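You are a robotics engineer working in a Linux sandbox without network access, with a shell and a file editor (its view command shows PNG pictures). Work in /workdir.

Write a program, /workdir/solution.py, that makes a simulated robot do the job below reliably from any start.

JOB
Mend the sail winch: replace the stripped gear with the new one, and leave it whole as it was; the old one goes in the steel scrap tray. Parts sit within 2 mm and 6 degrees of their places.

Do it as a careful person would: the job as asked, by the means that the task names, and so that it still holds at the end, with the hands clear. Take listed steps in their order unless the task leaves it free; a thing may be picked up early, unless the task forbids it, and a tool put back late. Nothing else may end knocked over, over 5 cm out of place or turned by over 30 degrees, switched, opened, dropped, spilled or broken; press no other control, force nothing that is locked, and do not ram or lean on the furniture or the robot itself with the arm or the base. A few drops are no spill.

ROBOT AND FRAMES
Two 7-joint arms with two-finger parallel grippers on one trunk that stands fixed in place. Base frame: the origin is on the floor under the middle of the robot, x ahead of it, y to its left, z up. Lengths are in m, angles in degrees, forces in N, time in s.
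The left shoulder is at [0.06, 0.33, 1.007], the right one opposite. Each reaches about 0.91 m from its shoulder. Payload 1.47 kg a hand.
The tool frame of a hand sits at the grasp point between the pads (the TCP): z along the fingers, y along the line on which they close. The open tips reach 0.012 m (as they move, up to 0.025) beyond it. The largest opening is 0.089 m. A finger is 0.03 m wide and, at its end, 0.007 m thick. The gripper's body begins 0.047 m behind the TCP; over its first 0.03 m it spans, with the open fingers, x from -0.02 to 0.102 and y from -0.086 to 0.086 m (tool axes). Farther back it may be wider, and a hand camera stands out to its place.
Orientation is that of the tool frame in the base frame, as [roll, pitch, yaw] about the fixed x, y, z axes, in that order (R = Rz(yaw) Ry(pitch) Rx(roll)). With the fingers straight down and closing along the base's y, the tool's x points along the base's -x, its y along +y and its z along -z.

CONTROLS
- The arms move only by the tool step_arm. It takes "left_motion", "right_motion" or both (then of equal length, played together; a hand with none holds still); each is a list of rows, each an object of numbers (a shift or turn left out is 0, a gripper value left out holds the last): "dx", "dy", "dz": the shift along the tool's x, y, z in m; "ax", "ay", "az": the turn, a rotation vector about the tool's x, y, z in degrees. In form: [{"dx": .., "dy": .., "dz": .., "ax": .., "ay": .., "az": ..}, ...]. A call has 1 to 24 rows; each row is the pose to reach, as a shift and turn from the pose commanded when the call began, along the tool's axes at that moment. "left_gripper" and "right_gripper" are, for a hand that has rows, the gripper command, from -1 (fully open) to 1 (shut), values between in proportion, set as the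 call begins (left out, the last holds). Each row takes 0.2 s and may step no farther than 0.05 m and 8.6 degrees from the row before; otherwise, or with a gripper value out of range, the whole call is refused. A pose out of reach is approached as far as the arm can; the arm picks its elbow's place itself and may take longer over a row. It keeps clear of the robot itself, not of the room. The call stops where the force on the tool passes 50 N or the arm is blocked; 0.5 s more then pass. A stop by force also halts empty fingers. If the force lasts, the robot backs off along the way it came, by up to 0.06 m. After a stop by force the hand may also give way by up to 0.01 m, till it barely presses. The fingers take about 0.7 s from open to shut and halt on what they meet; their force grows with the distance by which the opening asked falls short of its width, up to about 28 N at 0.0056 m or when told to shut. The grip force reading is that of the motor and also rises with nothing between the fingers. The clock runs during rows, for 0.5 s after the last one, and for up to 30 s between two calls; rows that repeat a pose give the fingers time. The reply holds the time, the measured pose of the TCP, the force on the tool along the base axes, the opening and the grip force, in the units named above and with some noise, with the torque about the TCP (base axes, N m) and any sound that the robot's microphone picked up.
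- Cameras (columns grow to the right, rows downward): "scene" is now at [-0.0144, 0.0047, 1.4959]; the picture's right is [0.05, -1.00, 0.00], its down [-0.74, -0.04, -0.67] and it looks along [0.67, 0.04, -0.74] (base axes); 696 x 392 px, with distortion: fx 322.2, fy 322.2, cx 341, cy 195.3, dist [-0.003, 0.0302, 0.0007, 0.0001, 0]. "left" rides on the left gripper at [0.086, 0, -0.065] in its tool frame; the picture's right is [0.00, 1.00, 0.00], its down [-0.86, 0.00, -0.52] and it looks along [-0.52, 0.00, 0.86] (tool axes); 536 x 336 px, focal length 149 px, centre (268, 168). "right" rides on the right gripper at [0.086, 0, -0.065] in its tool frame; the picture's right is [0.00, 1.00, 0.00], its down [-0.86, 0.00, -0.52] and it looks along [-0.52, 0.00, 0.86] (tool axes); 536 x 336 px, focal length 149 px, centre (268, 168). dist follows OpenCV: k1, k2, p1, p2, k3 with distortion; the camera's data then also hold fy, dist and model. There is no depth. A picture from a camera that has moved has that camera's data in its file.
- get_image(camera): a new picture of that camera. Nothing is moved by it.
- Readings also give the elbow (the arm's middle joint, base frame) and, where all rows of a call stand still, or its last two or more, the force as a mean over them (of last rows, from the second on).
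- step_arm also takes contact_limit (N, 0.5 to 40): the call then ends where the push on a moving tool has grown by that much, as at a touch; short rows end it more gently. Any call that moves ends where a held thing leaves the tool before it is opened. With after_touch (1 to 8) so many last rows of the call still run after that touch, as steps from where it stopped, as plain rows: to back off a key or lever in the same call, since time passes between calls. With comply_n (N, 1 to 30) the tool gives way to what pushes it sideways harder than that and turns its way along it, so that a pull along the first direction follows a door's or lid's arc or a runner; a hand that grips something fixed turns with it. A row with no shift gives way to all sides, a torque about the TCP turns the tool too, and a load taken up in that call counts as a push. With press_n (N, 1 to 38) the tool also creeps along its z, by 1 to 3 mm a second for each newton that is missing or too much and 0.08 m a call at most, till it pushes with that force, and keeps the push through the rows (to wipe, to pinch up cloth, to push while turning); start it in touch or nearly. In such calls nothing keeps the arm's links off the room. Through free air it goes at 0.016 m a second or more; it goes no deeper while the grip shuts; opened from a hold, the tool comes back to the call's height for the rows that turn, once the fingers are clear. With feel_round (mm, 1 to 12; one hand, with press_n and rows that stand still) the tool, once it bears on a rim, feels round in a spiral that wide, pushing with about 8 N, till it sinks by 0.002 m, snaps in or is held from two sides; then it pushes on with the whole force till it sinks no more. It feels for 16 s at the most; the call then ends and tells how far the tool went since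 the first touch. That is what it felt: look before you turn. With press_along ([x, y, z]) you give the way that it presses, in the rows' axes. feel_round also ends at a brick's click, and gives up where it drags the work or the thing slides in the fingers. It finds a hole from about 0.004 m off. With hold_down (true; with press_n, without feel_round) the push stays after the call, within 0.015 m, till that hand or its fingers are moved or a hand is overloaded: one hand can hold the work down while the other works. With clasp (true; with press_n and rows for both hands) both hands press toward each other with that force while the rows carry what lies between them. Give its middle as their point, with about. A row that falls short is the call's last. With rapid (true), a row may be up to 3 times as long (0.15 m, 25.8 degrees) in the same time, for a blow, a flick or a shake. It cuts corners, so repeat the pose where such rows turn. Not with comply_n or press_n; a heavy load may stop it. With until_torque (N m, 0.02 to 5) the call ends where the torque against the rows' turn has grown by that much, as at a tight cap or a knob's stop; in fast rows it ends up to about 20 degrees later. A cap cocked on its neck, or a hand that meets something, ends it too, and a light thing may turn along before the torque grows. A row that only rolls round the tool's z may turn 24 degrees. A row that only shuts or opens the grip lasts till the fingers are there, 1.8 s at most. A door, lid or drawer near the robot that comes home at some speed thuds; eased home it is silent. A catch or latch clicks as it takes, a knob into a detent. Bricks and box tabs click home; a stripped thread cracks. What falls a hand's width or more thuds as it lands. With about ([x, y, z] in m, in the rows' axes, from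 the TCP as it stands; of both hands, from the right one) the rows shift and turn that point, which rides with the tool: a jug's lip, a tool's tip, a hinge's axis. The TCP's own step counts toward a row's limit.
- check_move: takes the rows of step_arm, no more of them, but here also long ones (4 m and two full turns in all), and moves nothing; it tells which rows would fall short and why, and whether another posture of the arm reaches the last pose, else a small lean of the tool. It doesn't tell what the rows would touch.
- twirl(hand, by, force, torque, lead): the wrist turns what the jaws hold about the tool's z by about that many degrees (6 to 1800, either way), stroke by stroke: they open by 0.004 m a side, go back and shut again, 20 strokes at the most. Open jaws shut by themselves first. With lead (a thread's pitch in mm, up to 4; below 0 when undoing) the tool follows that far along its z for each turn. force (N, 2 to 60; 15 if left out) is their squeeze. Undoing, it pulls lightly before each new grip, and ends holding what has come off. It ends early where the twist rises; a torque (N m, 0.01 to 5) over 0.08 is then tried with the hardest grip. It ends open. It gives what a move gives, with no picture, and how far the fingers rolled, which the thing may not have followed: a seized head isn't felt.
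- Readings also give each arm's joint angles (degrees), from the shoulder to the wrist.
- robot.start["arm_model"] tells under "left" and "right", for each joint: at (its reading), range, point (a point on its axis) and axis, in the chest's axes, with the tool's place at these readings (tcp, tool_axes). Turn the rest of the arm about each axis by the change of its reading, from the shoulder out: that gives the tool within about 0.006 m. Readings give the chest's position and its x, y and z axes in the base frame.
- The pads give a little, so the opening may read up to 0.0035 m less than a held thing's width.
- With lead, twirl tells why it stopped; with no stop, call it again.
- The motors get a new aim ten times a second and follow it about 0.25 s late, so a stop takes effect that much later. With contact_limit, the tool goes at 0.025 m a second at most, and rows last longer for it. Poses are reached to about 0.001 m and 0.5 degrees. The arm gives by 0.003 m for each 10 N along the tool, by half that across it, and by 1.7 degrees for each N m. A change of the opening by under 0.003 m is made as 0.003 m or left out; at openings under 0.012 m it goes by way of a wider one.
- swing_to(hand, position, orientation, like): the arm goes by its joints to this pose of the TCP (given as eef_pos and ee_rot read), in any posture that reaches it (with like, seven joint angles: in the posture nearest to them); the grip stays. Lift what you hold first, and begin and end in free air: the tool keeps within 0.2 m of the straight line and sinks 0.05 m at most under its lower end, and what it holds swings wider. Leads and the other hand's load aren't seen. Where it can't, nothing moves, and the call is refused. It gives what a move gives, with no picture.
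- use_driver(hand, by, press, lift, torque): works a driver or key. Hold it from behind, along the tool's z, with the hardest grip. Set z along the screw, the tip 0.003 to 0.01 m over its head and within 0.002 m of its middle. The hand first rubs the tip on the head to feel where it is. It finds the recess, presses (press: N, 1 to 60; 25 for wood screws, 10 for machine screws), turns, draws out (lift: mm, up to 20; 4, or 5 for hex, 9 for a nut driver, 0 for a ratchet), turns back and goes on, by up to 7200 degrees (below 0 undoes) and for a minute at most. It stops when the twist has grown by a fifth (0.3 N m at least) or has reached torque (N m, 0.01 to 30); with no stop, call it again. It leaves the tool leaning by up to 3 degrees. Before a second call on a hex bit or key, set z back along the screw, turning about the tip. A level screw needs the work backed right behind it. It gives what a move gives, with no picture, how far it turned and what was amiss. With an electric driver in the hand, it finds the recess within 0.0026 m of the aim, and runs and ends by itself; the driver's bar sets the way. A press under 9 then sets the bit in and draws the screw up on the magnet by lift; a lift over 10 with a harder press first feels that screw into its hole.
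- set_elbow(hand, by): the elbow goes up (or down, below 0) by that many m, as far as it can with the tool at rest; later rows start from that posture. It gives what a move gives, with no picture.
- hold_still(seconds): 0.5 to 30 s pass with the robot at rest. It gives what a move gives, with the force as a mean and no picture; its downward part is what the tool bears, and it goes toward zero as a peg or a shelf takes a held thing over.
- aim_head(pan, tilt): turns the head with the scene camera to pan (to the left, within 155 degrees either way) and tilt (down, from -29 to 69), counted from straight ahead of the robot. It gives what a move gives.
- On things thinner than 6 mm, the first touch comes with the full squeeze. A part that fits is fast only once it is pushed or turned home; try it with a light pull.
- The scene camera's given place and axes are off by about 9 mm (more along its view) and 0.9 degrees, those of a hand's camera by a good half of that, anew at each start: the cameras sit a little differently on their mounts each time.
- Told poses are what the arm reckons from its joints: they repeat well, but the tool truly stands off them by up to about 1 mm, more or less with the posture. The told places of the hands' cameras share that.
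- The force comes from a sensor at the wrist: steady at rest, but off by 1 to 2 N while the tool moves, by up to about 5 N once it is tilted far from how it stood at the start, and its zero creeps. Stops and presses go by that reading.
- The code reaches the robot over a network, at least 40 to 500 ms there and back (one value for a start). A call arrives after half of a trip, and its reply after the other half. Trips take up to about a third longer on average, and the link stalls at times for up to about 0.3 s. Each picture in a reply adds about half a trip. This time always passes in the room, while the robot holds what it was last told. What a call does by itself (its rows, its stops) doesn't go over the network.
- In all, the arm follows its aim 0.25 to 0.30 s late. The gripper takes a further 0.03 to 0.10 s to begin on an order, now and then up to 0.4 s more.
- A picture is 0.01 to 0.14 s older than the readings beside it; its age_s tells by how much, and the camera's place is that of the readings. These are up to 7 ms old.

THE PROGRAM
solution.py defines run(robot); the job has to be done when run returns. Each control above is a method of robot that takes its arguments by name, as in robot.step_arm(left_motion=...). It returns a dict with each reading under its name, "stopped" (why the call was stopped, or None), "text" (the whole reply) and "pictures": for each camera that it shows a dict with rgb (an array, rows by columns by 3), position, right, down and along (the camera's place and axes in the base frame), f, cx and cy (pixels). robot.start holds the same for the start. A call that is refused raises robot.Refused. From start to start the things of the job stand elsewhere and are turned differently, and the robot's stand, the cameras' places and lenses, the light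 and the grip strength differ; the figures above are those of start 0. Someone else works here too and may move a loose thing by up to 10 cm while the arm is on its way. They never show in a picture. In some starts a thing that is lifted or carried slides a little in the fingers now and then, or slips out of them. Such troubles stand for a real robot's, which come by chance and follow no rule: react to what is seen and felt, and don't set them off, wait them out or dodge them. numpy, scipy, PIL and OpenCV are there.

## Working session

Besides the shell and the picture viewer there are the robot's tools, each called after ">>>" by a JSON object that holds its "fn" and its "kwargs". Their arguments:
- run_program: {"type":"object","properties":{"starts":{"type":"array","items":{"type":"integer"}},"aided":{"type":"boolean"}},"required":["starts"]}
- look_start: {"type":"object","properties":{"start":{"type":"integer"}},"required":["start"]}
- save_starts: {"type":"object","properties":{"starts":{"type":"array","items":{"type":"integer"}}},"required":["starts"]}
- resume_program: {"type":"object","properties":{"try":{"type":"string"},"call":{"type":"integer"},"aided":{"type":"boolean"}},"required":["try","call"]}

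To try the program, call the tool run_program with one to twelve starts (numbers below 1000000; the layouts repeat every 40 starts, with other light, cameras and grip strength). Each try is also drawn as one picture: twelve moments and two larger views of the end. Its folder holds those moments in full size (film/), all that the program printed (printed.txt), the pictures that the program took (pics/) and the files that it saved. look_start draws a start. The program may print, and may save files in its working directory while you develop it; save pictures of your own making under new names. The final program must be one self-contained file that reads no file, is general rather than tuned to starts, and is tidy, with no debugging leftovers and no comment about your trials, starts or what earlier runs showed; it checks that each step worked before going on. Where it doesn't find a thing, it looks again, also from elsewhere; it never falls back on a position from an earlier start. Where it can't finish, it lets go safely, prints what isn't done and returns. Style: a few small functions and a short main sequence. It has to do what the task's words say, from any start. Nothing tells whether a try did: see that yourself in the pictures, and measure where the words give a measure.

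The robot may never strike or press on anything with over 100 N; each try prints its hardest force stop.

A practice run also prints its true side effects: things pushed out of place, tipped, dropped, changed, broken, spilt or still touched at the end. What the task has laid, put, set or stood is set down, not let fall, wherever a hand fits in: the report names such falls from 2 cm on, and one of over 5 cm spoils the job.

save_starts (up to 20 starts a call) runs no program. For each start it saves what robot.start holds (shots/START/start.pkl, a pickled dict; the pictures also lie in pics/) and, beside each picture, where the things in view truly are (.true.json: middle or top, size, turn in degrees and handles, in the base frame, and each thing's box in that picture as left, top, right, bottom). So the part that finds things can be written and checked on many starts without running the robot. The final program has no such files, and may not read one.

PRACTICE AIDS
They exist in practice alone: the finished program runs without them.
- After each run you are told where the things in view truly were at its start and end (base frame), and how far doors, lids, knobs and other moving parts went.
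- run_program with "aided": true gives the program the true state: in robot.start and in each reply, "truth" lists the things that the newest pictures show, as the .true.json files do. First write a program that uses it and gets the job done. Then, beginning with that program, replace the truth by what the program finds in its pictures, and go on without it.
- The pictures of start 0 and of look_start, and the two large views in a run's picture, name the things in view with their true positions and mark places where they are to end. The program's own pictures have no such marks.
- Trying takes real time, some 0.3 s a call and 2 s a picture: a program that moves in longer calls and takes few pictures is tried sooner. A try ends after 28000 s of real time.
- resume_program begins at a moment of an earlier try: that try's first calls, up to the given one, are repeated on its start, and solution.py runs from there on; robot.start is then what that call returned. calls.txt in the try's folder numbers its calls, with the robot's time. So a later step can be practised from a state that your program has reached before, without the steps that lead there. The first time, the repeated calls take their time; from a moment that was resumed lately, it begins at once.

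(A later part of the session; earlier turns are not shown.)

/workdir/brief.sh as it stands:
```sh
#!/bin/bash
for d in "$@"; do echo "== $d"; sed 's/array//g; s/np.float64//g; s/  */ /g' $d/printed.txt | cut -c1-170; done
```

```bash
cd /workdir; ./brief.sh runs/013_start1 | head -52
```

```text
== runs/013_start1
parked: t=2.2 p=[0.3296 0.2813 1.1202] h=-0.0 l=0.2 F=[0.1 0.1 0.1] w=0.0889 g=0.1 j=[22, -39, -7, 125, -5, 93, -164]
view: t=8.4 p=[ 0.7053 -0.0748 0.865 ] h=-90.0 l=-0.2 F=[ 0.1 0. -0.4] w=0.0889 g=0.1 j=[30, 55, -17, 52, 15, 75, -74]
view: t=13.0 p=[ 0.7052 -0.0747 0.8649] h=-180.3 l=0.2 F=[ 0.1 -0.1 -0.1] w=0.0889 g=0.1 j=[36, 58, -31, 52, 27, 76, 12]
view: t=17.3 p=[ 0.7045 -0.0754 0.8656] h=89.9 l=0.2 F=[ 0.1 -0.1 -0.1] w=0.0889 g=0.1 j=[40, 59, -40, 53, 35, 78, 98]
drum top: t=20.5 p=[ 0.705 -0.0586 0.8511] h=-269.8 l=-0.1 F=[ 0.2 -0.3 0.7] w=0.0137 g=0.1 j=[40, 63, -42, 48, 38, 79, 100]
 spot [0.002 0.108 0. ] 0.0647256
 gripped drum: t=37.8 p=[ 0.7048 -0.0593 0.8391] h=-270.0 l=0.0 F=[-1.3 0.1 0.2] w=0.038 g=27.6 j=[39, 62, -37, 51, 33, 76, 101]
 inhand grip_drum 37.8 (([-0.3, -0.2, 21.1]), (0.0), 0) 0.038
 45.1 ['heard: pop']
 pull force [ 0.8 1.5 -16.1] 5
 inhand lifted_drum 46.0 (([-0.8, -0.4, 19.6]), (0.1), 0) 0.038
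 plan -8.0 (([ 0.597, -0.078, 0.768]), 90.0, 0)
 inhand carry_drum 48.5 (([-0.6, -0.5, 20.9]), (0.0), 0) 0.038
 inhand low_drum 50.0 (([-0.4, -0.8, 20.6]), (0.0), 0) 0.038
 down 0.7680: t=52.0 p=[ 0.5972 -0.079 0.768 ] h=-270.0 l=0.0 F=[-0.1 0.2 0. ] w=0.038 g=28.1 j=[58, 47, -41, 96, 37, 52, 92]
 inhand put_drum 54.7 (([ 0.8, -0.7, 51.5]), (-0.0), 0) 0.0486
 spot [-0.082 0.108 0. ] 0.064
 gripped cover: t=68.8 p=[ 0.7046 -0.0801 0.8187] h=90.0 l=0.1 F=[ 1.1 0.1 -0.1] w=0.0361 g=27.6 j=[40, 61, -37, 57, 34, 71, 97]
 inhand grip_cover 68.8 (([-0.1, -0.3, 20.7]), (0.0), 0) 0.0361
 78.7 ['heard: pop']
 pull force [ 9.3 2.8 -17. ] 8
 inhand lifted_cover 79.8 (([ 0.1, -0.5, 21. ]), (0.0), 0) 0.0361
 plan -8.0 (([ 0.597 , -0.162 , 0.7725]), 90.0, 0)
 inhand carry_cover 81.7 (([ 0.7, -0.9, 20.3]), (-0.1), 0) 0.0361
 inhand low_cover 83.2 (([ 0.7, -1.5, 20.5]), (-0.1), 0) 0.0361
 down 0.7725: t=85.2 p=[ 0.5973 -0.1625 0.7723] h=89.8 l=-0.1 F=[-0.2 -0.2 0.9] w=0.0361 g=27.7 j=[54, 42, -42, 104, 36, 48, 84]
 inhand put_cover 87.7 (([ 1.2, -1.3, 50.2]), (0.1), 0) 0.0479
 wheel top: t=99.0 p=[ 0.7047 -0.0762 0.8264] h=-270.0 l=-0.1 F=[-0.4 0.1 0.9] w=0.0122 g=0.0 j=[40, 61, -38, 56, 34, 73, 98]
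 gripped old: t=106.2 p=[ 0.7049 -0.0772 0.8209] h=-270.0 l=-0.1 F=[-0.5 0.3 0. ] w=0.0228 g=28.1 j=[40, 61, -38, 56, 34, 72, 98]
 inhand grip_old 106.2 (([-0.2, -0.1, 24.9]), (0.0), 0) 0.0228
 pull force [-0.3 0. -0.1] 1
 inhand lifted_old 109.5 (([ 0.3, 0.1, 24.9]), (-0.0), 0) 0.0228
 plan -3.4 (([0.71821075, 0.07818082, 0.77521217]), (195.0), -16)
 inhand carry_old 113.5 (([ 0.5, 0.5, 25.1]), (-0.2), 19) 0.0228
 inhand low_old 115.8 (([ 0.6, -0.3, 24.8]), (-0.1), 16) 0.0228
 down 0.7752: t=117.8 p=[0.7194 0.079 0.7759] h=-165.4 l=-16.2 F=[-0.5 0.5 0.7] w=0.0228 g=27.7 j=[43, 72, -24, 44, 21, 52, 12]
 inhand put_old 120.4 (([-5.3, -0.2, 55. ]), (-1.1), 0) 0.035
 at new [-0.166 0.038 0.02 ] 121.0 0
 plan -8.0 (([ 0.667 , -0.246 , 0.7922]), (90.0), 0)
 gripped new: t=135.9 p=[ 0.6666 -0.2458 0.793 ] h=-269.9 l=-0.0 F=[ 0. -0.3 -0.3] w=0.0228 g=27.6 j=[40, 48, -42, 90, 37, 57, 77]
 inhand grip_new 135.9 (([-0.8, -1.4, 26. ]), (30.9), 0) 0.0228
 inhand lifted_new 136.9 (([-0.8, -0.9, 25.2]), (30.9), 0) 0.0228
 inhand over_new 140.2 (([-0.6, 0.4, 25.9]), (31.2), 0) 0.0228
 inhand hover_new 141.4 (([-0.4, 0.1, 26.1]), (31.2), 0) 0.0228
 touch 0.8212: t=142.8 p=[ 0.7047 -0.0776 0.8374] h=89.8 l=-0.3 F=[-0.3 0. -0.4] w=0.0228 g=28.2 j=[40, 60, -39, 55, 34, 74, 98]
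 146.8 ['the right tool went since the first touch: [-0.0005, -0.0002, -0.0159]']
 stopped in row 3 (right hand): it sank and bears again, or is held from two sides; the commanded pose is now the measured one
 felt: t=146.8 p=[ 0.7047 -0.0777 0.8219] h=89.8 l=-0.3 F=[-0.2 -0.2 1.1] w=0.0228 g=28.2 j=[40, 61, -38, 56, 34, 72, 98]
 inhand in_new 146.8 (([-0.8, -0.3, 25.9]), (31.2), 1) 0.0228
 inhand released_new 149.8 (([ 0.5, 0.4, 43.1]), (31.1), 0) 0.035
 top 0.8265: t=153.0 p=[ 0.7051 -0.0777 0.8265] h=89.9 l=-0.2 F=[-0.6 -0.1 1. ] w=0.0141 g=0.1 j=[40, 61, -38, 56, 34, 72, 98]
```

>>> {"fn": "run_program", "kwargs": {"starts": [2,7,8,27,10,17,19,33], "aided": true}}

```text
start 2: the program ran to its end; ended at 218 s after 195 calls; force stops 0; side effects: none; picture: runs/014_start2/film.png
truly, at the start (base frame, m): new gear middle [0.595, -0.223, 0.767], turned -84.0 degrees; gear cover middle [0.655, -0.03, 0.798], turned -90.0 degrees; winch drum middle [0.655, -0.009, 0.818], turned -90.0 degrees; steel scrap tray top [0.57, -0.113, 0.744], turned -139.0 degrees; steel scrap tray middle [0.57, -0.113, 0.75], turned -139.0 degrees; peg block middle [0.595, -0.223, 0.755], turned -84.0 degrees; battery hatch middle [0.582, 0.309, 0.751], turned -90.0 degrees; crystal holder middle [0.695, 0.267, 0.761], turned -90.0 degrees; crystal block middle [0.695, 0.267, 0.748], turned -90.0 degrees; radio module middle [0.69, 0.335, 0.754], turned -90.0 degrees
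truly, at the end (base frame, m): new gear middle [0.655, -0.027, 0.796], turned -83.0 degrees; gear cover middle [0.655, -0.03, 0.798], turned -90.0 degrees; winch drum middle [0.655, -0.009, 0.818], turned -90.0 degrees; stripped gear middle [0.57, -0.112, 0.751], turned -120.0 degrees; steel scrap tray top [0.57, -0.113, 0.744], turned -139.0 degrees; steel scrap tray middle [0.57, -0.113, 0.75], turned -139.0 degrees; peg block middle [0.595, -0.223, 0.755], turned -84.0 degrees; leaflet middle [0.886, -0.069, 0.873], turned -94.0 degrees; crystal holder middle [0.695, 0.267, 0.761], turned -90.0 degrees; crystal block middle [0.695, 0.267, 0.748], turned -90.0 degrees; battery hatch middle [0.582, 0.309, 0.751], turned -90.0 degrees; radio module middle [0.69, 0.335, 0.754], turned -90.0 degrees
39.2 (array([ 0.6, -0. , 42.6]), np.float64(7.3), 0) 0.0348
  top 0.8265: t=142.2 p=[ 0.6549 -0.0264  0.8266] h=-270.0 l=0.0 F=[-0.2  0.4  0.5] w=0.0136 g=0.1 j=[48, 53, -35, 69, 30, 67, 103]
  at cover [0.107 0.093 0.   ] 90.0 0
  plan -8.0 (array([0.562 , 0.077 , 0.7725]), 90.0, 0)
  gripped cover: t=155.7 p=[0.562  0.0772 0.7729] h=-269.9 l=-0.2 F=[-0.2  0.3  0.1] w=0.036 g=27.8 j=[61, 53, -32, 79, 30, 57, 113]
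   inhand grip_cover 155.7 (array([ 0.1,  0. , 20.9]), np.float64(-0.1), 0) 0.036
   inhand lifted_cover 156.7 (array([ 0.3, -0.6, 20.2]), np.float64(-0.1), 0) 0.036
   inhand over_cover 159.9 (array([ 0.9,  0.4, 21.4]), np.float64(-0.1), 0) 0.036
   inhand hover_cover 161.0 (array([ 0.5, -0.1, 20.7]), np.float64(0.4), 0) 0.036
  touch 0.8185: t=163.7 p=[ 0.6551 -0.0297  0.8202] h=-269.8 l=0.1 F=[ 0.2 -0.3  0.4] w=0.036 g=27.9 j=[48, 53, -34, 70, 29, 65, 102]
   inhand in_cover 163.7 (array([ 0.3,  0.2, 21.2]), np.float64(-0.2), 0) 0.036
   inhand released_cover 166.2 (array([-0.1, -0.2, 48.6]), np.float64(0.3), 0) 0.0479
  top 0.8355: t=169.3 p=[ 0.6558 -0.0299  0.8366] h=-269.8 l=0.1 F=[0.  0.3 1.4] w=0.0139 g=0.1 j=[47, 52, -34, 69, 28, 67, 103]
       176.6 ['heard: snap']
  pressed 28: t=176.6 p=[ 0.6558 -0.0295  0.8349] h=89.9 l=0.2 F=[-1.9 -0.7 26.6] w=0.0145 g=1.2 j=[47, 52, -33, 69, 28, 66, 103]
  at drum [0.026 0.116 0.   ] 90.0 0
  plan -8.0 (array([ 0.539, -0.004,  0.768]), np.float64(90.0), 0)
  gripped drum: t=191.2 p=[ 0.539  -0.0042  0.768 ] h=-270.0 l=0.1 F=[-0.3 -0.1 -0.1] w=0.0381 g=28.1 j=[60, 41, -30, 100, 27, 47, 107]
   inhand grip_drum 191.2 (array([-0.2, -0.1, 20. ]), np.float64(-0.0), 0) 0.0381
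   inhand lifted_drum 192.2 (array([-1. , -0.5, 20.5]), np.float64(-0.0), 0) 0.0381
   inhand over_drum 195.8 (array([-0.2,  0.6, 20.7]), np.float64(-0.0), 0) 0.0381
   inhand hover_drum 197.0 (array([-0.2, -0.3, 20.8]), np.float64(-0.0), 0) 0.0381
  touch 0.8390: t=198.5 p=[ 0.6551 -0.009   0.84  ] h=-270.0 l=-0.0 F=[0.2 0.3 1.1] w=0.0381 g=27.4 j=[46, 53, -30, 65, 25, 68, 107]
   inhand in_drum 198.5 (array([-0. ,  0.2, 21. ]), np.float64(0.0), 1) 0.0381
   inhand released_drum 201.1 (array([ 1. ,  0.2, 45. ]), np.float64(-0.1), 0) 0.0488
  top 0.8515: t=204.4 p=[ 0.6559 -0.0083  0.8522] h=-269.9 l=-0.1 F=[-0.2  0.5  0.6] w=0.0139 g=0.1 j=[45, 53, -29, 63, 24, 70, 107]
       211.7 ['heard: snap']
  pressed 28: t=211.7 p=[ 0.6559 -0.0084  0.8507] h=-270.0 l=-0.0 F=[-1.2 -0.2 26.4] w=0.0139 g=1.0 j=[45, 53, -29, 63, 24, 70, 107]

start 7: the program ran to its end; ended at 228 s after 196 calls; force stops 0; side effects: none; picture: runs/014_start7/film.png
truly, at the start (base frame, m): new gear middle [0.757, -0.251, 0.767], turned -129.0 degrees; gear cover middle [0.705, -0.13, 0.798], turned -90.0 degrees; winch drum middle [0.705, -0.109, 0.818], turned -90.0 degrees; steel scrap tray top [0.725, 0.03, 0.744], turned -90.0 degrees; battery hatch middle [0.632, 0.209, 0.751], turned -90.0 degrees
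truly, at the end (base frame, m): gear cover middle [0.705, -0.13, 0.798], turned -90.0 degrees; winch drum middle [0.705, -0.109, 0.818], turned -46.0 degrees; stripped gear middle [0.726, 0.031, 0.751], turned 15.0 degrees; steel scrap tray top [0.725, 0.03, 0.744], turned -90.0 degrees; peg block middle [0.758, -0.251, 0.755], turned -129.0 degrees; steel scrap tray middle [0.725, 0.03, 0.75], turned -90.0 degrees; leaflet middle [0.938, -0.192, 0.873], turned -93.0 degrees; crystal holder middle [0.745, 0.167, 0.761], turned -90.0 degrees; crystal block middle [0.745, 0.167, 0.748], turned -90.0 degrees; battery hatch middle [0.632, 0.209, 0.751], turned -90.0 degrees; radio module middle [0.74, 0.235, 0.754], turned -90.0 degrees
 (array([ 0. , -0.8, 43.6]), np.float64(-39.1), 0) 0.0345
  top 0.8265: t=147.6 p=[ 0.7055 -0.1274  0.8263] h=-269.9 l=0.0 F=[-0.1  0.3  0.3] w=0.0135 g=0.3 j=[5, 52, 21, 65, -18, 66, 116]
  at cover [0.085 0.104 0.   ] 90.0 0
  plan -5.9 (array([ 0.601 , -0.045 ,  0.7725]), 90.0, 0)
  gripped cover: t=163.6 p=[ 0.601  -0.0445  0.7723] h=-270.0 l=0.2 F=[ 0.1  0.4 -0.3] w=0.036 g=28.1 j=[10, 43, 22, 91, -20, 50, 130]
   inhand grip_cover 163.6 (array([ 0.6, -0.1, 20.3]), np.float64(-0.0), 0) 0.036
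   inhand lifted_cover 164.7 (array([-0.1, -0.2, 20.5]), np.float64(0.0), 0) 0.036
   inhand over_cover 167.7 (array([ 0.6, -0.1, 21.5]), np.float64(0.0), 1) 0.036
   inhand hover_cover 168.7 (array([ 0.8,  0.4, 21.2]), np.float64(0.0), 0) 0.036
  touch 0.8185: t=171.2 p=[ 0.7045 -0.13    0.8195] h=-270.0 l=0.2 F=[0.2 0.5 0.2] w=0.036 g=27.7 j=[5, 52, 20, 66, -17, 64, 115]
   inhand in_cover 171.2 (array([ 0.1, -0.6, 20.5]), np.float64(-0.0), 0) 0.036
   inhand released_cover 173.7 (array([-0. ,  0.4, 48.4]), np.float64(0.0), 0) 0.048
  top 0.8355: t=176.9 p=[ 0.705  -0.1285  0.8366] h=-270.0 l=-0.3 F=[-0.5  0.3  0.2] w=0.0141 g=0.1 j=[6, 51, 20, 65, -17, 66, 115]
       182.4 ['heard: snap']
  pressed 20: t=182.4 p=[ 0.7055 -0.1287  0.8347] h=-269.9 l=-0.0 F=[-2.5  0.2 19.8] w=0.0144 g=1.0 j=[6, 51, 20, 66, -17, 65, 115]
  at drum [-0.006  0.107  0.   ] 90.0 0
  plan -7.5 (array([ 0.598, -0.136,  0.768]), np.float64(405.0), 0)
  gripped drum: t=198.5 p=[ 0.5982 -0.1357  0.7677] h=45.2 l=-0.3 F=[-0.2  0.4 -0.4] w=0.0375 g=27.6 j=[8, 36, 13, 103, -12, 43, 162]
   inhand grip_drum 198.5 (array([ 0.3,  0. , 19.7]), np.float64(44.8), 0) 0.0375
   inhand lifted_drum 199.6 (array([ 0.7,  0.4, 19.6]), np.float64(44.8), 0) 0.0375
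   inhand over_drum 202.9 (array([ 0.8, -0.1, 20.8]), np.float64(44.1), 0) 0.0375
   inhand hover_drum 204.1 (array([ 0.5, -0.5, 19.9]), np.float64(44.7), 0) 0.0375
       205.7 ['heard: snap']
  touch 0.8390: t=205.7 p=[ 0.7048 -0.1086  0.8379] h=89.8 l=-0.2 F=[-0.5  0.5 -0.4] w=0.0375 g=28.2 j=[8, 52, 20, 62, -17, 68, 117]
   inhand in_drum 205.7 (array([ 0.3, -0.1, 19.9]), np.float64(44.2), 0) 0.0375
   inhand released_drum 208.2 (array([-0.8,  0.3, 45.6]), np.float64(44.2), 0) 0.0492
  top 0.8515: t=211.5 p=[ 0.7044 -0.1093  0.8508] h=-269.7 l=-0.2 F=[-0.2  0.3  0.3] w=0.0144 g=0.0 j=[8, 52, 19, 62, -16, 69, 116]
  pressed 38: t=220.7 p=[ 0.7059 -0.1087  0.8502] h=-269.7 l=0.0 F=[-1.8 -0.5 38.2] w=0.0147 g=1.4 j=[8, 52, 19, 60, -16, 69, 116]

start 8: the program ran to its end; ended at 236 s after 189 calls; force stops 0; side effects: none; picture: runs/014_start8/film.png
truly, at the start (base frame, m): new gear middle [0.648, 0.279, 0.767], turned -17.0 degrees; gear cover middle [0.52, 0.406, 0.798], turned -45.0 degrees; winch drum middle [0.505, 0.421, 0.818], turned -45.0 degrees; steel scrap tray top [0.439, 0.489, 0.744], turned -121.0 degrees; crystal holder middle [0.338, 0.645, 0.761], turned -45.0 degrees; steel scrap tray middle [0.439, 0.489, 0.75], turned -121.0 degrees; crystal block middle [0.338, 0.645, 0.748], turned -45.0 degrees; battery hatch middle [0.229, 0.595, 0.751], turned -45.0 degrees; radio module middle [0.287, 0.689, 0.754], turned -45.0 degrees
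truly, at the end (base frame, m): gear cover middle [0.52, 0.406, 0.798], turned -45.0 degrees; winch drum middle [0.505, 0.421, 0.818], turned 15.0 degrees; stripped gear middle [0.44, 0.489, 0.751], turned 105.0 degrees; steel scrap tray top [0.439, 0.489, 0.744], turned -121.0 degrees; door middle [0.369, -0.44, 0.999], turned to 0.0 degrees (shut 0.0, open 100.0); steel scrap tray middle [0.439, 0.489, 0.75], turned -121.0 degrees; peg block middle [0.647, 0.279, 0.755], turned -17.0 degrees; leaflet middle [0.722, 0.496, 0.873], turned -47.0 degrees; crystal holder middle [0.338, 0.645, 0.761], turned -45.0 degrees; crystal block middle [0.338, 0.645, 0.748], turned -45.0 degrees; battery hatch middle [0.229, 0.595, 0.751], turned -45.0 degrees; radio module middle [0.287, 0.689, 0.754], turned -45.0 degrees
truly, parts that move: door turns from 0 (shut) to 100 (open) degrees: 0 at the start, 0 to 0 on the way, 0 at the end
0226
   inhand released_new 147.7 (array([-0.7, -0.6, 41.9]), np.float64(26.9), 0) 0.0347
  top 0.8265: t=151.0 p=[0.5174 0.4088 0.8265] h=-224.9 l=0.2 F=[-0.2  0.5  0.7] w=0.014 g=0.2 j=[-14, 11, 4, 129, -2, 40, -53]
  at cover [-0.093  0.095  0.   ] 135.0 0
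  plan -5.7 (array([0.519 , 0.273 , 0.7725]), 135.0, 0)
  gripped cover: t=165.0 p=[0.5195 0.2732 0.7724] h=-225.3 l=0.3 F=[ 0.3  0.2 -0.1] w=0.0359 g=28.0 j=[-2, 18, 9, 130, -6, 32, -34]
   inhand grip_cover 165.0 (array([ 0.6, -0.2, 20.4]), np.float64(-0.7), 0) 0.0359
   inhand lifted_cover 166.1 (array([ 1.3, -0.6, 19.6]), np.float64(-0.2), 1) 0.0359
   inhand over_cover 169.4 (array([ 0.3, -0.6, 20. ]), np.float64(-0.2), 0) 0.0359
   inhand hover_cover 175.0 (array([ 0.4, -1.1, 20.1]), np.float64(0.1), 1) 0.0359
  touch 0.8185: t=177.8 p=[0.5197 0.4063 0.8192] h=-225.1 l=0.1 F=[-0.1  0.4  0. ] w=0.0359 g=28.0 j=[-13, 12, 3, 128, -1, 39, -54]
   inhand in_cover 177.8 (array([ 0.5, -0. , 20.2]), np.float64(0.1), 0) 0.0359
   inhand released_cover 180.4 (array([ 0. , -0.2, 48.4]), np.float64(0.1), 0) 0.048
  top 0.8355: t=183.8 p=[0.5202 0.4057 0.8363] h=-225.1 l=0.1 F=[0.1 0.2 0.1] w=0.014 g=0.1 j=[-12, 10, 3, 128, -1, 42, -54]
       189.5 ['heard: snap']
  pressed 20: t=189.5 p=[0.5198 0.4059 0.8348] h=-224.9 l=-0.3 F=[-1.6  0.9 18.4] w=0.0144 g=0.7 j=[-13, 10, 3, 128, -1, 41, -54]
  at drum [-0.001  0.107  0.   ] 135.0 0
  plan -7.7 (array([0.445, 0.329, 0.768]), np.float64(435.0), 0)
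  gripped drum: t=206.3 p=[0.4454 0.329  0.7692] h=74.8 l=0.1 F=[-0.5  0.5  2.3] w=0.0378 g=27.6 j=[2, 8, -2, 146, 0, 26, -105]
   inhand grip_drum 206.3 (array([-0.1, -0.7, 21.2]), np.float64(60.2), 0) 0.0378
   inhand lifted_drum 207.4 (array([-0.9,  0.2, 21.5]), np.float64(60.2), 0) 0.0378
   inhand over_drum 211.4 (array([-0.4, -1.3, 21.2]), np.float64(60.0), 0) 0.0378
   inhand hover_drum 213.5 (array([-0.5, -0.3, 21.3]), np.float64(60.6), 0) 0.0378
  touch 0.8390: t=215.2 p=[0.5047 0.4209 0.8408] h=-225.2 l=0.1 F=[0.7 0.5 0.2] w=0.0378 g=28.1 j=[-4, 8, -7, 130, 2, 42, -58]
   inhand in_drum 215.2 (array([-0.5, -1.1, 21.8]), np.float64(60.2), 1) 0.0378
   inhand released_drum 217.8 (array([-0.3, -0.6, 45. ]), np.float64(59.7), 0) 0.0499
  top 0.8515: t=221.3 p=[0.5059 0.4209 0.8519] h=-225.2 l=0.2 F=[0.  0.8 0.4] w=0.014 g=0.1 j=[-4, 7, -7, 129, 1, 44, -58]
       228.9 ['heard: snap']
  pressed 28: t=228.9 p=[0.5058 0.4209 0.8506] h=-225.1 l=0.1 F=[-1.9  0.4 27.9] w=0.0144 g=1.1 j=[-4, 7, -7, 129, 1, 44, -58]

start 27: the program ran to its end; ended at 272 s after 215 calls; force stops 0; side effects: none; picture: runs/014_start27/film.png
truly, at the start (base frame, m): new gear middle [0.781, 0.115, 0.767], turned -81.0 degrees; gear cover middle [0.697, 0.23, 0.798], turned -45.0 degrees; winch drum middle [0.682, 0.245, 0.818], turned -45.0 degrees; steel scrap tray top [0.602, 0.191, 0.744], turned 106.0 degrees; battery hatch middle [0.405, 0.418, 0.751], turned -45.0 degrees; crystal holder middle [0.515, 0.468, 0.761], turned -45.0 degrees; radio module middle [0.463, 0.513, 0.754], turned -45.0 degrees; crystal block middle [0.515, 0.468, 0.748], turned -45.0 degrees; cream radio set middle [0.351, 0.64, 0.787], turned -45.0 degrees; steel scrap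 tray middle [0.602, 0.191, 0.75], turned 106.0 degrees; leaflet middle [0.489, 0.778, 0.873], turned -45.0 degrees; leaflet middle [0.8, 0.377, 0.873], turned -44.0 degrees
truly, at the end (base frame, m): gear cover middle [0.697, 0.23, 0.798], turned -45.0 degrees; winch drum middle [0.682, 0.245, 0.818], turned -15.0 degrees; stripped gear middle [0.602, 0.191, 0.751], turned -104.0 degrees; steel scrap tray top [0.602, 0.191, 0.744], turned 106.0 degrees; steel scrap tray middle [0.602, 0.191, 0.75], turned 106.0 degrees; leaflet middle [0.8, 0.377, 0.873], turned -44.0 degrees; peg block middle [0.781, 0.115, 0.755], turned -81.0 degrees; crystal holder middle [0.515, 0.468, 0.761], turned -45.0 degrees; crystal block middle [0.515, 0.468, 0.748], turned -45.0 degrees; battery hatch middle [0.405, 0.418, 0.751], turned -45.0 degrees; door middle [0.546, -0.617, 0.999], turned to 0.0 degrees (shut 0.0, open 100.0); radio module middle [0.463, 0.513, 0.754], turned -45.0 degrees
truly, parts that move: door turns from 0 (shut) to 100 (open) degrees: 0 at the start, 0 to 0 on the way, 0 at the end
d released_new 189.1 (array([-0. ,  0.1, 42.7]), np.float64(-65.9), 0) 0.0349
  top 0.8265: t=192.4 p=[0.6948 0.2319 0.8266] h=-225.1 l=0.2 F=[0.5 0.  0.7] w=0.0136 g=0.1 j=[-20, 50, 42, 78, -35, 65, -18]
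  at cover [0.146 0.056 0.   ] 135.0 0
  plan -7.1 (array([0.554 , 0.294 , 0.7725]), 135.0, 0)
  gripped cover: t=207.1 p=[0.5544 0.2938 0.7731] h=-225.1 l=0.1 F=[ 0.1 -0.1  0. ] w=0.036 g=27.8 j=[-35, 30, 40, 121, -31, 39, -19]
   inhand grip_cover 207.1 (array([-0.4,  0.3, 21.1]), np.float64(0.1), 0) 0.036
   inhand lifted_cover 208.2 (array([-0.3,  0.4, 21.6]), np.float64(0.1), 1) 0.036
   inhand over_cover 211.6 (array([-0.6,  0.6, 21.2]), np.float64(0.0), 0) 0.036
   inhand hover_cover 212.8 (array([-1. ,  0.3, 21. ]), np.float64(0.0), 0) 0.036
  touch 0.8185: t=215.5 p=[0.697  0.2294 0.8207] h=-225.0 l=-0.3 F=[-0.1  0.   0.8] w=0.036 g=28.0 j=[-18, 50, 39, 78, -32, 63, -19]
   inhand in_cover 215.5 (array([-0.5, -0.5, 21.7]), np.float64(0.0), 1) 0.036
   inhand released_cover 218.3 (array([ 0.4,  0.2, 47.8]), np.float64(0.0), 0) 0.048
  top 0.8355: t=221.5 p=[0.6971 0.23   0.8365] h=-225.0 l=0.2 F=[0.  0.3 1.5] w=0.014 g=0.1 j=[-17, 49, 39, 77, -32, 65, -20]
       227.2 ['heard: snap']
  pressed 20: t=227.2 p=[0.6967 0.2302 0.8348] h=-225.0 l=-0.1 F=[-3.   1.3 19.7] w=0.0144 g=0.8 j=[-17, 49, 39, 78, -31, 64, -20]
  at drum [-0.074  0.107  0.   ] 135.0 0
  plan -7.8 (array([0.673, 0.102, 0.768]), np.float64(465.0), 0)
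  gripped drum: t=243.5 p=[0.6729 0.1021 0.7684] h=-255.0 l=-0.2 F=[-0.2  0.1  0.2] w=0.0379 g=27.3 j=[-6, 58, 41, 76, -40, 61, -35]
   inhand grip_drum 243.5 (array([-0.9, -0.3, 20.4]), np.float64(30.0), 0) 0.0379
   inhand lifted_drum 244.8 (array([-0.7,  0.4, 20.8]), np.float64(30.0), 1) 0.0379
   inhand over_drum 248.2 (array([-1.6, -1.1, 21.8]), np.float64(29.9), 0) 0.0379
   inhand hover_drum 250.2 (array([-0.5,  0.5, 20.9]), np.float64(30.2), 0) 0.0379
  touch 0.8390: t=251.9 p=[0.6823 0.2443 0.8399] h=-224.7 l=-0.0 F=[ 0.  -0.1  0.6] w=0.0379 g=28.3 j=[-20, 45, 39, 83, -30, 62, -20]
   inhand in_drum 251.9 (array([-0.7, -0.3, 20.9]), np.float64(29.7), 0) 0.0379
   inhand released_drum 254.7 (array([-0.4,  0.1, 44.1]), np.float64(30.2), 0) 0.05
  top 0.8515: t=258.0 p=[0.6827 0.245  0.8522] h=-225.2 l=0.0 F=[ 0.2 -0.3  1.4] w=0.014 g=0.0 j=[-20, 44, 39, 83, -29, 64, -21]
       265.6 ['heard: snap']
  pressed 28: t=265.6 p=[0.6824 0.2448 0.8507] h=-225.1 l=-0.3 F=[-0.4  0.2 26.4] w=0.014 g=1.0 j=[-20, 44, 38, 83, -29, 63, -21]

start 10: the program ran to its end; ended at 327 s after 217 calls; force stops 0; side effects: none; picture: runs/014_start10/film.png
truly, at the start (base frame, m): new gear middle [0.651, -0.431, 0.767], turned -104.0 degrees; gear cover middle [0.655, -0.23, 0.798], turned -90.0 degrees; winch drum middle [0.655, -0.209, 0.818], turned -90.0 degrees; steel scrap tray top [0.563, -0.189, 0.744], turned 83.0 degrees; battery hatch middle [0.582, 0.109, 0.751], turned -90.0 degrees; crystal holder middle [0.695, 0.067, 0.761], turned -90.0 degrees; crystal block middle [0.695, 0.067, 0.748], turned -90.0 degrees; radio module middle [0.69, 0.135, 0.754], turned -90.0 degrees; steel scrap tray middle [0.563, -0.189, 0.75], turned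 83.0 degrees; peg block middle [0.651, -0.431, 0.755], turned -104.0 degrees; cream radio set middle [0.701, 0.305, 0.787], turned -90.0 degrees
truly, at the end (base frame, m): new gear middle [0.655, -0.227, 0.796], turned -105.0 degrees; gear cover middle [0.655, -0.23, 0.798], turned -90.0 degrees; winch drum middle [0.655, -0.209, 0.818], turned -76.0 degrees; stripped gear middle [0.557, -0.187, 0.752], turned 127.0 degrees; steel scrap tray top [0.563, -0.189, 0.744], turned 83.0 degrees; steel scrap tray middle [0.563, -0.189, 0.75], turned 83.0 degrees; leaflet middle [0.858, -0.283, 0.873], turned -91.0 degrees; peg block middle [0.651, -0.43, 0.755], turned -104.0 degrees; crystal holder middle [0.695, 0.067, 0.761], turned -90.0 degrees; crystal block middle [0.695, 0.067, 0.748], turned -90.0 degrees; battery hatch middle [0.582, 0.109, 0.751], turned -90.0 degrees; radio module middle [0.69, 0.135, 0.754], turned -90.0 degrees
p=[ 0.5437 -0.0544  0.7722] h=89.6 l=-0.4 F=[0.  0.  0.2] w=0.0359 g=27.7 j=[24, 32, 6, 107, -5, 41, 124]
   inhand grip_cover 232.2 (array([ 0.5,  0.7, 20.2]), np.float64(-0.6), 0) 0.0359
   inhand lifted_cover 234.1 (array([ 0.1,  0.1, 20.3]), np.float64(0.0), 1) 0.0359
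   inhand over_cover 238.5 (array([ 0.3, -0.1, 19.9]), np.float64(-0.2), 0) 0.0359
   inhand hover_cover 241.5 (array([-0.5,  0. , 20.4]), np.float64(-0.0), 1) 0.0359
  touch 0.8185: t=244.9 p=[ 0.6551 -0.2301  0.8199] h=89.9 l=0.1 F=[0.  0.1 0.6] w=0.0359 g=28.1 j=[9, 35, 1, 94, 0, 51, 100]
   inhand in_cover 244.9 (array([-0.1,  0.2, 19.9]), np.float64(0.1), 1) 0.0359
   inhand released_cover 248.5 (array([-0. ,  0.2, 49. ]), np.float64(0.1), 0) 0.0481
  top 0.8355: t=252.7 p=[ 0.6548 -0.23    0.8377] h=89.9 l=0.2 F=[-0.1  0.   0.7] w=0.0141 g=0.1 j=[9, 33, 0, 93, 0, 54, 100]
       261.3 ['heard: snap']
  pressed 28: t=261.3 p=[ 0.6556 -0.2301  0.836 ] h=89.7 l=0.1 F=[-1.5 -0.8 26.8] w=0.0145 g=0.9 j=[9, 34, 0, 93, 0, 53, 100]
  at drum [-0.094  0.096  0.   ] 90.0 0
  plan -7.9 (array([ 0.559, -0.324,  0.768]), np.float64(435.0), 0)
  gripped drum: t=280.0 p=[ 0.5594 -0.3241  0.7684] h=75.3 l=-0.0 F=[0.1 0.1 0.2] w=0.0376 g=27.6 j=[1, 24, 0, 122, 0, 34, 105]
   inhand grip_drum 280.0 (array([ 0. ,  0.4, 20.4]), np.float64(14.7), 0) 0.0376
   inhand lifted_drum 281.9 (array([-0.5,  0.4, 20.8]), np.float64(14.2), 0) 0.0376
   inhand over_drum 286.0 (array([-0.6,  0.8, 21.6]), np.float64(14.0), 0) 0.0376
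   inhand hover_drum 293.4 (array([-0.4,  0.7, 21.2]), np.float64(14.0), 0) 0.0376
  touch 0.8390: t=295.5 p=[ 0.6553 -0.2089  0.8453] h=-270.0 l=-0.1 F=[0.2 0.2 0.2] w=0.0376 g=27.5 j=[9, 34, 4, 91, -3, 56, 103]
       301.5 ['the right tool went since the first touch: [-0.0005, -0.0005, 0.0]']
       stopped in row 3 (right hand): it sank and bears again, or is held from two sides; the commanded pose is now the measured one
  felt: t=301.5 p=[ 0.655  -0.2096  0.8403] h=-269.7 l=0.5 F=[0.5 0.  1.3] w=0.0376 g=28.1 j=[8, 34, 4, 92, -2, 54, 102]
   inhand in_drum 301.5 (array([-0.4,  0.1, 21.3]), np.float64(14.7), 0) 0.0376
   inhand released_drum 305.0 (array([ 0.4, -0.5, 44.9]), np.float64(14.1), 0) 0.0491
  top 0.8515: t=309.3 p=[ 0.6556 -0.2085  0.8532] h=90.0 l=0.1 F=[ 0.1 -0.1  0.9] w=0.0145 g=0.2 j=[9, 33, 3, 91, -2, 56, 103]
       318.3 ['heard: snap']
  pressed 28: t=318.3 p=[ 0.6556 -0.2085  0.8515] h=-269.9 l=-0.1 F=[-1.3  0.3 26. ] w=0.0101 g=0.0 j=[9, 33, 3, 91, -2, 56, 103]

start 17: the program ran to its end; ended at 269 s after 198 calls; force stops 0; side effects: none; picture: runs/014_start17/film.png
truly, at the start (base frame, m): new gear middle [0.612, -0.137, 0.767], turned -107.0 degrees; gear cover middle [0.705, -0.08, 0.798], turned -90.0 degrees; winch drum middle [0.705, -0.059, 0.818], turned -90.0 degrees; steel scrap tray top [0.725, 0.08, 0.744], turned -90.0 degrees; battery hatch middle [0.632, 0.259, 0.751], turned -90.0 degrees; peg block middle [0.612, -0.137, 0.755], turned -107.0 degrees; steel scrap tray middle [0.725, 0.08, 0.75], turned -90.0 degrees; crystal holder middle [0.745, 0.217, 0.761], turned -90.0 degrees; crystal block middle [0.745, 0.217, 0.748], turned -90.0 degrees
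truly, at the end (base frame, m): new gear middle [0.705, -0.077, 0.796], turned -62.0 degrees; gear cover middle [0.705, -0.08, 0.798], turned -90.0 degrees; winch drum middle [0.705, -0.059, 0.818], turned -90.0 degrees; stripped gear middle [0.727, 0.08, 0.751], turned 15.0 degrees; steel scrap tray top [0.725, 0.08, 0.744], turned -90.0 degrees; peg block middle [0.612, -0.137, 0.755], turned -107.0 degrees; steel scrap tray middle [0.725, 0.08, 0.75], turned -90.0 degrees; leaflet middle [0.92, -0.147, 0.873], turned -89.0 degrees; crystal holder middle [0.745, 0.217, 0.761], turned -90.0 degrees; crystal block middle [0.745, 0.217, 0.748], turned -90.0 degrees; battery hatch middle [0.632, 0.259, 0.751], turned -90.0 degrees; radio module middle [0.74, 0.285, 0.754], turned -90.0 degrees
31  0.031  0.   ] 90.0 0
  plan -8.0 (array([ 0.674 , -0.211 ,  0.7725]), 90.0, 0)
  gripped cover: t=181.2 p=[ 0.6744 -0.2113  0.7721] h=-269.9 l=-0.4 F=[ 0.3 -0.4  0.2] w=0.036 g=27.4 j=[40, 51, -39, 86, 36, 56, 81]
   inhand grip_cover 181.2 (array([-0.4,  0.4, 20.1]), np.float64(-0.1), 0) 0.036
   inhand lifted_cover 183.2 (array([-0.8,  0.7, 22.4]), np.float64(0.2), 0) 0.036
   inhand over_cover 186.7 (array([-1.3,  0.2, 22.5]), np.float64(0.2), 0) 0.036
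   inhand hover_cover 187.9 (array([-0.3,  0.7, 22.3]), np.float64(-0.3), 0) 0.036
  touch 0.8185: t=190.3 p=[ 0.7045 -0.08    0.831 ] h=-269.9 l=0.1 F=[ 0.3 -0.8 -0.5] w=0.036 g=27.7 j=[39, 60, -37, 56, 33, 73, 98]
       208.4 ['the right tool went since the first touch: [-0.0007, -0.0008, -0.0001]']
  felt: t=208.4 p=[ 0.7046 -0.0811  0.8215] h=-269.9 l=-0.0 F=[7.3 5.1 2.1] w=0.036 g=27.4 j=[39, 60, -35, 58, 32, 70, 98]
   inhand in_cover 208.4 (array([-1.1, -0.3, 22.5]), np.float64(-0.1), 0) 0.036
   inhand released_cover 212.7 (array([ 0.4,  0.4, 48.8]), np.float64(-0.1), 0) 0.048
  top 0.8355: t=216.4 p=[ 0.705  -0.0796  0.8368] h=-269.9 l=0.0 F=[-0.1 -0.8  1.5] w=0.014 g=0.0 j=[38, 59, -35, 55, 31, 73, 99]
       224.1 ['heard: snap']
  pressed 28: t=224.1 p=[ 0.7059 -0.0792  0.8351] h=89.9 l=-0.1 F=[-0.9 -1.2 26.3] w=0.0145 g=0.9 j=[38, 60, -35, 55, 31, 73, 99]
  at drum [0.042 0.116 0.   ] 90.0 0
  plan -8.0 (array([ 0.589, -0.038,  0.768]), np.float64(90.0), 0)
  gripped drum: t=240.2 p=[ 0.5886 -0.0381  0.7683] h=-269.8 l=0.1 F=[ 0.4 -0.5  0.2] w=0.038 g=28.4 j=[56, 46, -34, 93, 31, 50, 100]
   inhand grip_drum 240.2 (array([-0.1, -0.3, 20.3]), np.float64(-0.2), 0) 0.038
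   inhand lifted_drum 241.6 (array([-0.3, -0.4, 20.5]), np.float64(-0.9), 1) 0.038
   inhand over_drum 245.0 (array([ 1.2,  0.5, 22.1]), np.float64(-1.0), 0) 0.038
   inhand hover_drum 246.2 (array([ 1.3,  0.4, 21.9]), np.float64(-1.0), 0) 0.038
  touch 0.8390: t=248.1 p=[ 0.7052 -0.0591  0.8402] h=89.9 l=-0.2 F=[ 0.1 -0.7 -0.1] w=0.038 g=28.4 j=[38, 61, -33, 50, 30, 75, 102]
   inhand in_drum 248.1 (array([-0.2,  0.2, 21.2]), np.float64(-0.9), 0) 0.038
   inhand released_drum 251.0 (array([-0. , -0.3, 44.5]), np.float64(0.1), 0) 0.0488
  top 0.8515: t=254.6 p=[ 0.7048 -0.0592  0.8521] h=-270.0 l=0.2 F=[-0.1 -0.2  1. ] w=0.014 g=0.1 j=[37, 60, -33, 50, 29, 76, 102]
       262.4 ['heard: snap']
  pressed 28: t=262.4 p=[ 0.7048 -0.0595  0.8509] h=-269.6 l=0.2 F=[-1.  -1.2 27.1] w=0.0145 g=1.1 j=[38, 60, -33, 51, 29, 75, 102]

start 19: the program ran to its end; ended at 296 s after 193 calls; force stops 0; side effects: none; picture: runs/014_start19/film.png
truly, at the start (base frame, m): new gear middle [0.726, 0.204, 0.767], turned -70.0 degrees; gear cover middle [0.626, 0.3, 0.798], turned -45.0 degrees; winch drum middle [0.611, 0.315, 0.818], turned -45.0 degrees; steel scrap tray top [0.574, 0.218, 0.744], turned 77.0 degrees; crystal holder middle [0.444, 0.539, 0.761], turned -45.0 degrees; crystal block middle [0.444, 0.539, 0.748], turned -45.0 degrees; radio module middle [0.393, 0.583, 0.754], turned -45.0 degrees; battery hatch middle [0.335, 0.489, 0.751], turned -45.0 degrees; cream radio set middle [0.28, 0.711, 0.787], turned -45.0 degrees; leaflet middle [0.795, 0.456, 0.873], turned -46.0 degrees; leaflet middle [0.418, 0.849, 0.873], turned -45.0 degrees; steel scrap tray middle [0.574, 0.218, 0.75], turned 77.0 degrees
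truly, at the end (base frame, m): gear cover middle [0.626, 0.3, 0.798], turned -45.0 degrees; winch drum middle [0.611, 0.315, 0.818], turned -60.0 degrees; stripped gear middle [0.574, 0.218, 0.751], turned -105.0 degrees; steel scrap tray top [0.574, 0.218, 0.744], turned 77.0 degrees; steel scrap tray middle [0.574, 0.218, 0.75], turned 77.0 degrees; peg block middle [0.725, 0.204, 0.755], turned -70.0 degrees; leaflet middle [0.795, 0.456, 0.873], turned -46.0 degrees; door middle [0.475, -0.546, 0.999], turned to 0.0 degrees (shut 0.0, open 100.0); crystal holder middle [0.444, 0.539, 0.761], turned -45.0 degrees; crystal block middle [0.444, 0.539, 0.748], turned -45.0 degrees; battery hatch middle [0.335, 0.489, 0.751], turned -45.0 degrees; radio module middle [0.393, 0.583, 0.754], turned -45.0 degrees
truly, parts that move: door turns from 0 (shut) to 100 (open) degrees: 0 at the start, 0 to 0 on the way, 0 at the end
hand hover_cover 203.9 (array([-0.1,  0.1, 20.9]), np.float64(0.1), 1) 0.036
  touch 0.8185: t=206.6 p=[0.6263 0.2991 0.8295] h=-225.1 l=-0.0 F=[-0.2  0.2 -0.4] w=0.036 g=27.6 j=[-35, 36, 45, 102, -31, 54, -22]
       225.1 ['the left tool went since the first touch: [-0.0004, 0.0004, 0.0]']
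  felt: t=225.1 p=[0.626  0.3    0.8204] h=-223.7 l=-0.4 F=[ 8.2 -2.2  1.5] w=0.0364 g=28.0 j=[-33, 36, 42, 103, -30, 52, -21]
   inhand in_cover 225.1 (array([-0.8, -0.6, 21.4]), np.float64(-0.3), 0) 0.0364
   inhand released_cover 229.8 (array([-0.9, -0.6, 48.3]), np.float64(0.9), 0) 0.048
  top 0.8355: t=234.0 p=[0.6263 0.2995 0.8365] h=-224.9 l=0.1 F=[-0.2 -0.6  0.7] w=0.014 g=0.5 j=[-33, 35, 43, 102, -28, 55, -23]
       242.8 ['heard: snap']
  pressed 28: t=242.8 p=[0.626  0.2989 0.8348] h=-225.1 l=-0.2 F=[-1.9 -0.4 27.1] w=0.0104 g=3.4 j=[-33, 35, 43, 102, -29, 54, -23]
       stopped in row 2 (left hand): the held thing left the tool; the commanded pose is now the measured one
  at drum [0.098 0.095 0.   ] 135.0 0
  plan -7.9 (array([0.489, 0.302, 0.768]), np.float64(150.0), 0)
  gripped drum: t=259.9 p=[0.4892 0.3029 0.7677] h=-209.9 l=-0.1 F=[-0.3 -0.1 -0.1] w=0.0376 g=27.6 j=[-32, 17, 34, 137, -19, 30, -13]
   inhand grip_drum 259.9 (array([-0.3, -0.1, 19.7]), np.float64(-15.1), 0) 0.0376
   inhand lifted_drum 261.4 (array([ 0.6,  0.3, 20.1]), np.float64(-15.1), 0) 0.0376
   inhand over_drum 265.2 (array([ 0.6, -0.3, 20. ]), np.float64(-15.1), 0) 0.0376
   inhand hover_drum 267.8 (array([ 0.7, -0.3, 19.8]), np.float64(-15.2), 0) 0.0376
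  touch 0.8390: t=269.7 p=[0.6111 0.3149 0.8445] h=-224.8 l=-0.0 F=[-0.8  0.   0.2] w=0.0376 g=27.6 j=[-31, 28, 36, 106, -21, 52, -30]
       273.2 ['the left tool went since the first touch: [-0.0001, 0.0004, -0.0053]']
       stopped in row 3 (left hand): it sank and bears again, or is held from two sides; the commanded pose is now the measured one
  felt: t=273.2 p=[0.6111 0.3157 0.8395] h=-224.8 l=-0.0 F=[-0.5  0.   1. ] w=0.0376 g=27.6 j=[-30, 29, 36, 107, -21, 51, -29]
   inhand in_drum 273.2 (array([ 0.4,  0.5, 20.5]), np.float64(-15.2), 0) 0.0376
   inhand released_drum 276.4 (array([-0. , -0.1, 45. ]), np.float64(-15.2), 0) 0.0492
  top 0.8515: t=280.1 p=[0.6113 0.3145 0.8521] h=-225.3 l=-0.1 F=[-0.6 -0.2  1. ] w=0.0144 g=0.3 j=[-30, 28, 36, 106, -20, 53, -30]
       288.4 ['heard: snap']
  pressed 28: t=288.4 p=[0.6115 0.3143 0.8505] h=-225.3 l=0.1 F=[-2.9  0.3 28.2] w=0.0148 g=1.0 j=[-30, 28, 36, 106, -20, 53, -30]

start 33: the program ran to its end; ended at 241 s after 198 calls; force stops 0; side effects: none; picture: runs/014_start33/film.png
truly, at the start (base frame, m): new gear middle [0.592, -0.373, 0.767], turned -114.0 degrees; gear cover middle [0.655, -0.23, 0.798], turned -90.0 degrees; winch drum middle [0.655, -0.209, 0.818], turned -90.0 degrees; steel scrap tray top [0.571, -0.234, 0.744], turned -97.0 degrees; battery hatch middle [0.582, 0.109, 0.751], turned -90.0 degrees; crystal holder middle [0.695, 0.067, 0.761], turned -90.0 degrees; peg block middle [0.592, -0.373, 0.755], turned -114.0 degrees; crystal block middle [0.695, 0.067, 0.748], turned -90.0 degrees; radio module middle [0.69, 0.135, 0.754], turned -90.0 degrees; steel scrap tray middle [0.571, -0.234, 0.75], turned -97.0 degrees; cream radio set middle [0.701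, 0.305, 0.787], turned -90.0 degrees
truly, at the end (base frame, m): new gear middle [0.655, -0.227, 0.796], turned -113.0 degrees; gear cover middle [0.655, -0.23, 0.798], turned -90.0 degrees; winch drum middle [0.655, -0.209, 0.818], turned -90.0 degrees; stripped gear middle [0.572, -0.235, 0.751], turned 165.0 degrees; steel scrap tray top [0.571, -0.234, 0.744], turned -97.0 degrees; steel scrap tray middle [0.571, -0.234, 0.75], turned -97.0 degrees; peg block middle [0.591, -0.373, 0.755], turned -114.0 degrees; leaflet middle [0.84, -0.328, 0.873], turned -87.0 degrees; crystal holder middle [0.695, 0.067, 0.761], turned -90.0 degrees; crystal block middle [0.695, 0.067, 0.748], turned -90.0 degrees; battery hatch middle [0.582, 0.109, 0.751], turned -90.0 degrees; radio module middle [0.69, 0.135, 0.754], turned -90.0 degrees
28
   inhand released_new 154.1 (array([-0.5, -0. , 41.4]), np.float64(-23.1), 0) 0.0348
  top 0.8265: t=157.3 p=[ 0.6547 -0.227   0.8267] h=-269.9 l=0.0 F=[-0.3 -0.5  1. ] w=0.0136 g=0.1 j=[7, 34, 3, 93, -2, 53, 101]
  at cover [0.174 0.036 0.   ] 90.0 0
  plan -6.8 (array([ 0.619 , -0.056 ,  0.7725]), 90.0, 0)
  gripped cover: t=171.2 p=[ 0.6189 -0.0564  0.7729] h=89.7 l=-0.1 F=[ 0.1 -0.1  0.2] w=0.036 g=28.2 j=[22, 43, 6, 88, -5, 49, 119]
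   inhand grip_cover 171.2 (array([-0.4, -0.1, 20.9]), np.float64(0.3), 0) 0.036
   inhand lifted_cover 172.3 (array([-0. , -0.6, 19.9]), np.float64(-0.2), 0) 0.036
   inhand over_cover 175.6 (array([ 0.1,  0.2, 20.8]), np.float64(0.1), 0) 0.036
   inhand hover_cover 178.6 (array([-0.5,  0.8, 21.1]), np.float64(-0.3), 0) 0.036
  touch 0.8185: t=181.3 p=[ 0.655  -0.23    0.8201] h=-269.7 l=-0.1 F=[ 0.1 -0.4  0.7] w=0.036 g=27.8 j=[7, 35, 4, 93, -3, 52, 101]
   inhand in_cover 181.3 (array([-0. ,  0. , 21.1]), np.float64(-0.3), 0) 0.036
   inhand released_cover 184.0 (array([-0.6, -1.2, 47.2]), np.float64(0.2), 0) 0.0479
  top 0.8355: t=187.4 p=[ 0.6547 -0.2302  0.8367] h=89.7 l=0.1 F=[ 0.2 -0.7  1.1] w=0.0139 g=0.0 j=[7, 33, 3, 93, -2, 54, 101]
       195.4 ['heard: snap']
  pressed 28: t=195.4 p=[ 0.6543 -0.2302  0.8347] h=89.9 l=-0.0 F=[-1.7  0.2 26. ] w=0.0104 g=0.6 j=[7, 33, 3, 94, -2, 53, 101]
  at drum [0.106 0.084 0.   ] 90.0 0
  plan -8.0 (array([ 0.571, -0.124,  0.768]), np.float64(90.0), 0)
  gripped drum: t=212.0 p=[ 0.5711 -0.1244  0.7676] h=89.8 l=-0.1 F=[ 0.1 -0.1  0.1] w=0.0381 g=28.0 j=[15, 32, 7, 109, -6, 39, 116]
   inhand grip_drum 212.0 (array([-0.4,  0.2, 19.6]), np.float64(0.2), 0) 0.0381
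   inhand lifted_drum 213.1 (array([-0.2,  0.1, 19.4]), np.float64(0.2), 1) 0.0381
   inhand over_drum 216.3 (array([-0.6,  0.7, 20.4]), np.float64(0.1), 0) 0.0381
   inhand hover_drum 219.1 (array([ 0. , -0.3, 20. ]), np.float64(0.6), 0) 0.0381
  touch 0.8390: t=220.9 p=[ 0.6548 -0.2092  0.8393] h=89.9 l=0.1 F=[ 0.  -0.1  2. ] w=0.0381 g=28.2 j=[8, 34, 4, 92, -3, 55, 103]
   inhand in_drum 220.9 (array([-0.2, -0.2, 20.3]), np.float64(0.1), 0) 0.0381
   inhand released_drum 223.6 (array([-0.4,  0.3, 44.8]), np.float64(0.1), 0) 0.0488
  top 0.8515: t=227.0 p=[ 0.655  -0.2087  0.8521] h=89.9 l=0.1 F=[ 0.4 -0.1  1. ] w=0.0139 g=0.1 j=[8, 33, 4, 91, -3, 56, 103]
       234.5 ['heard: snap']
  pressed 28: t=234.5 p=[ 0.6553 -0.2091  0.8508] h=-269.9 l=0.2 F=[-1.  -0.7 27.3] w=0.0145 g=0.8 j=[8, 33, 4, 91, -2, 56, 103]
```

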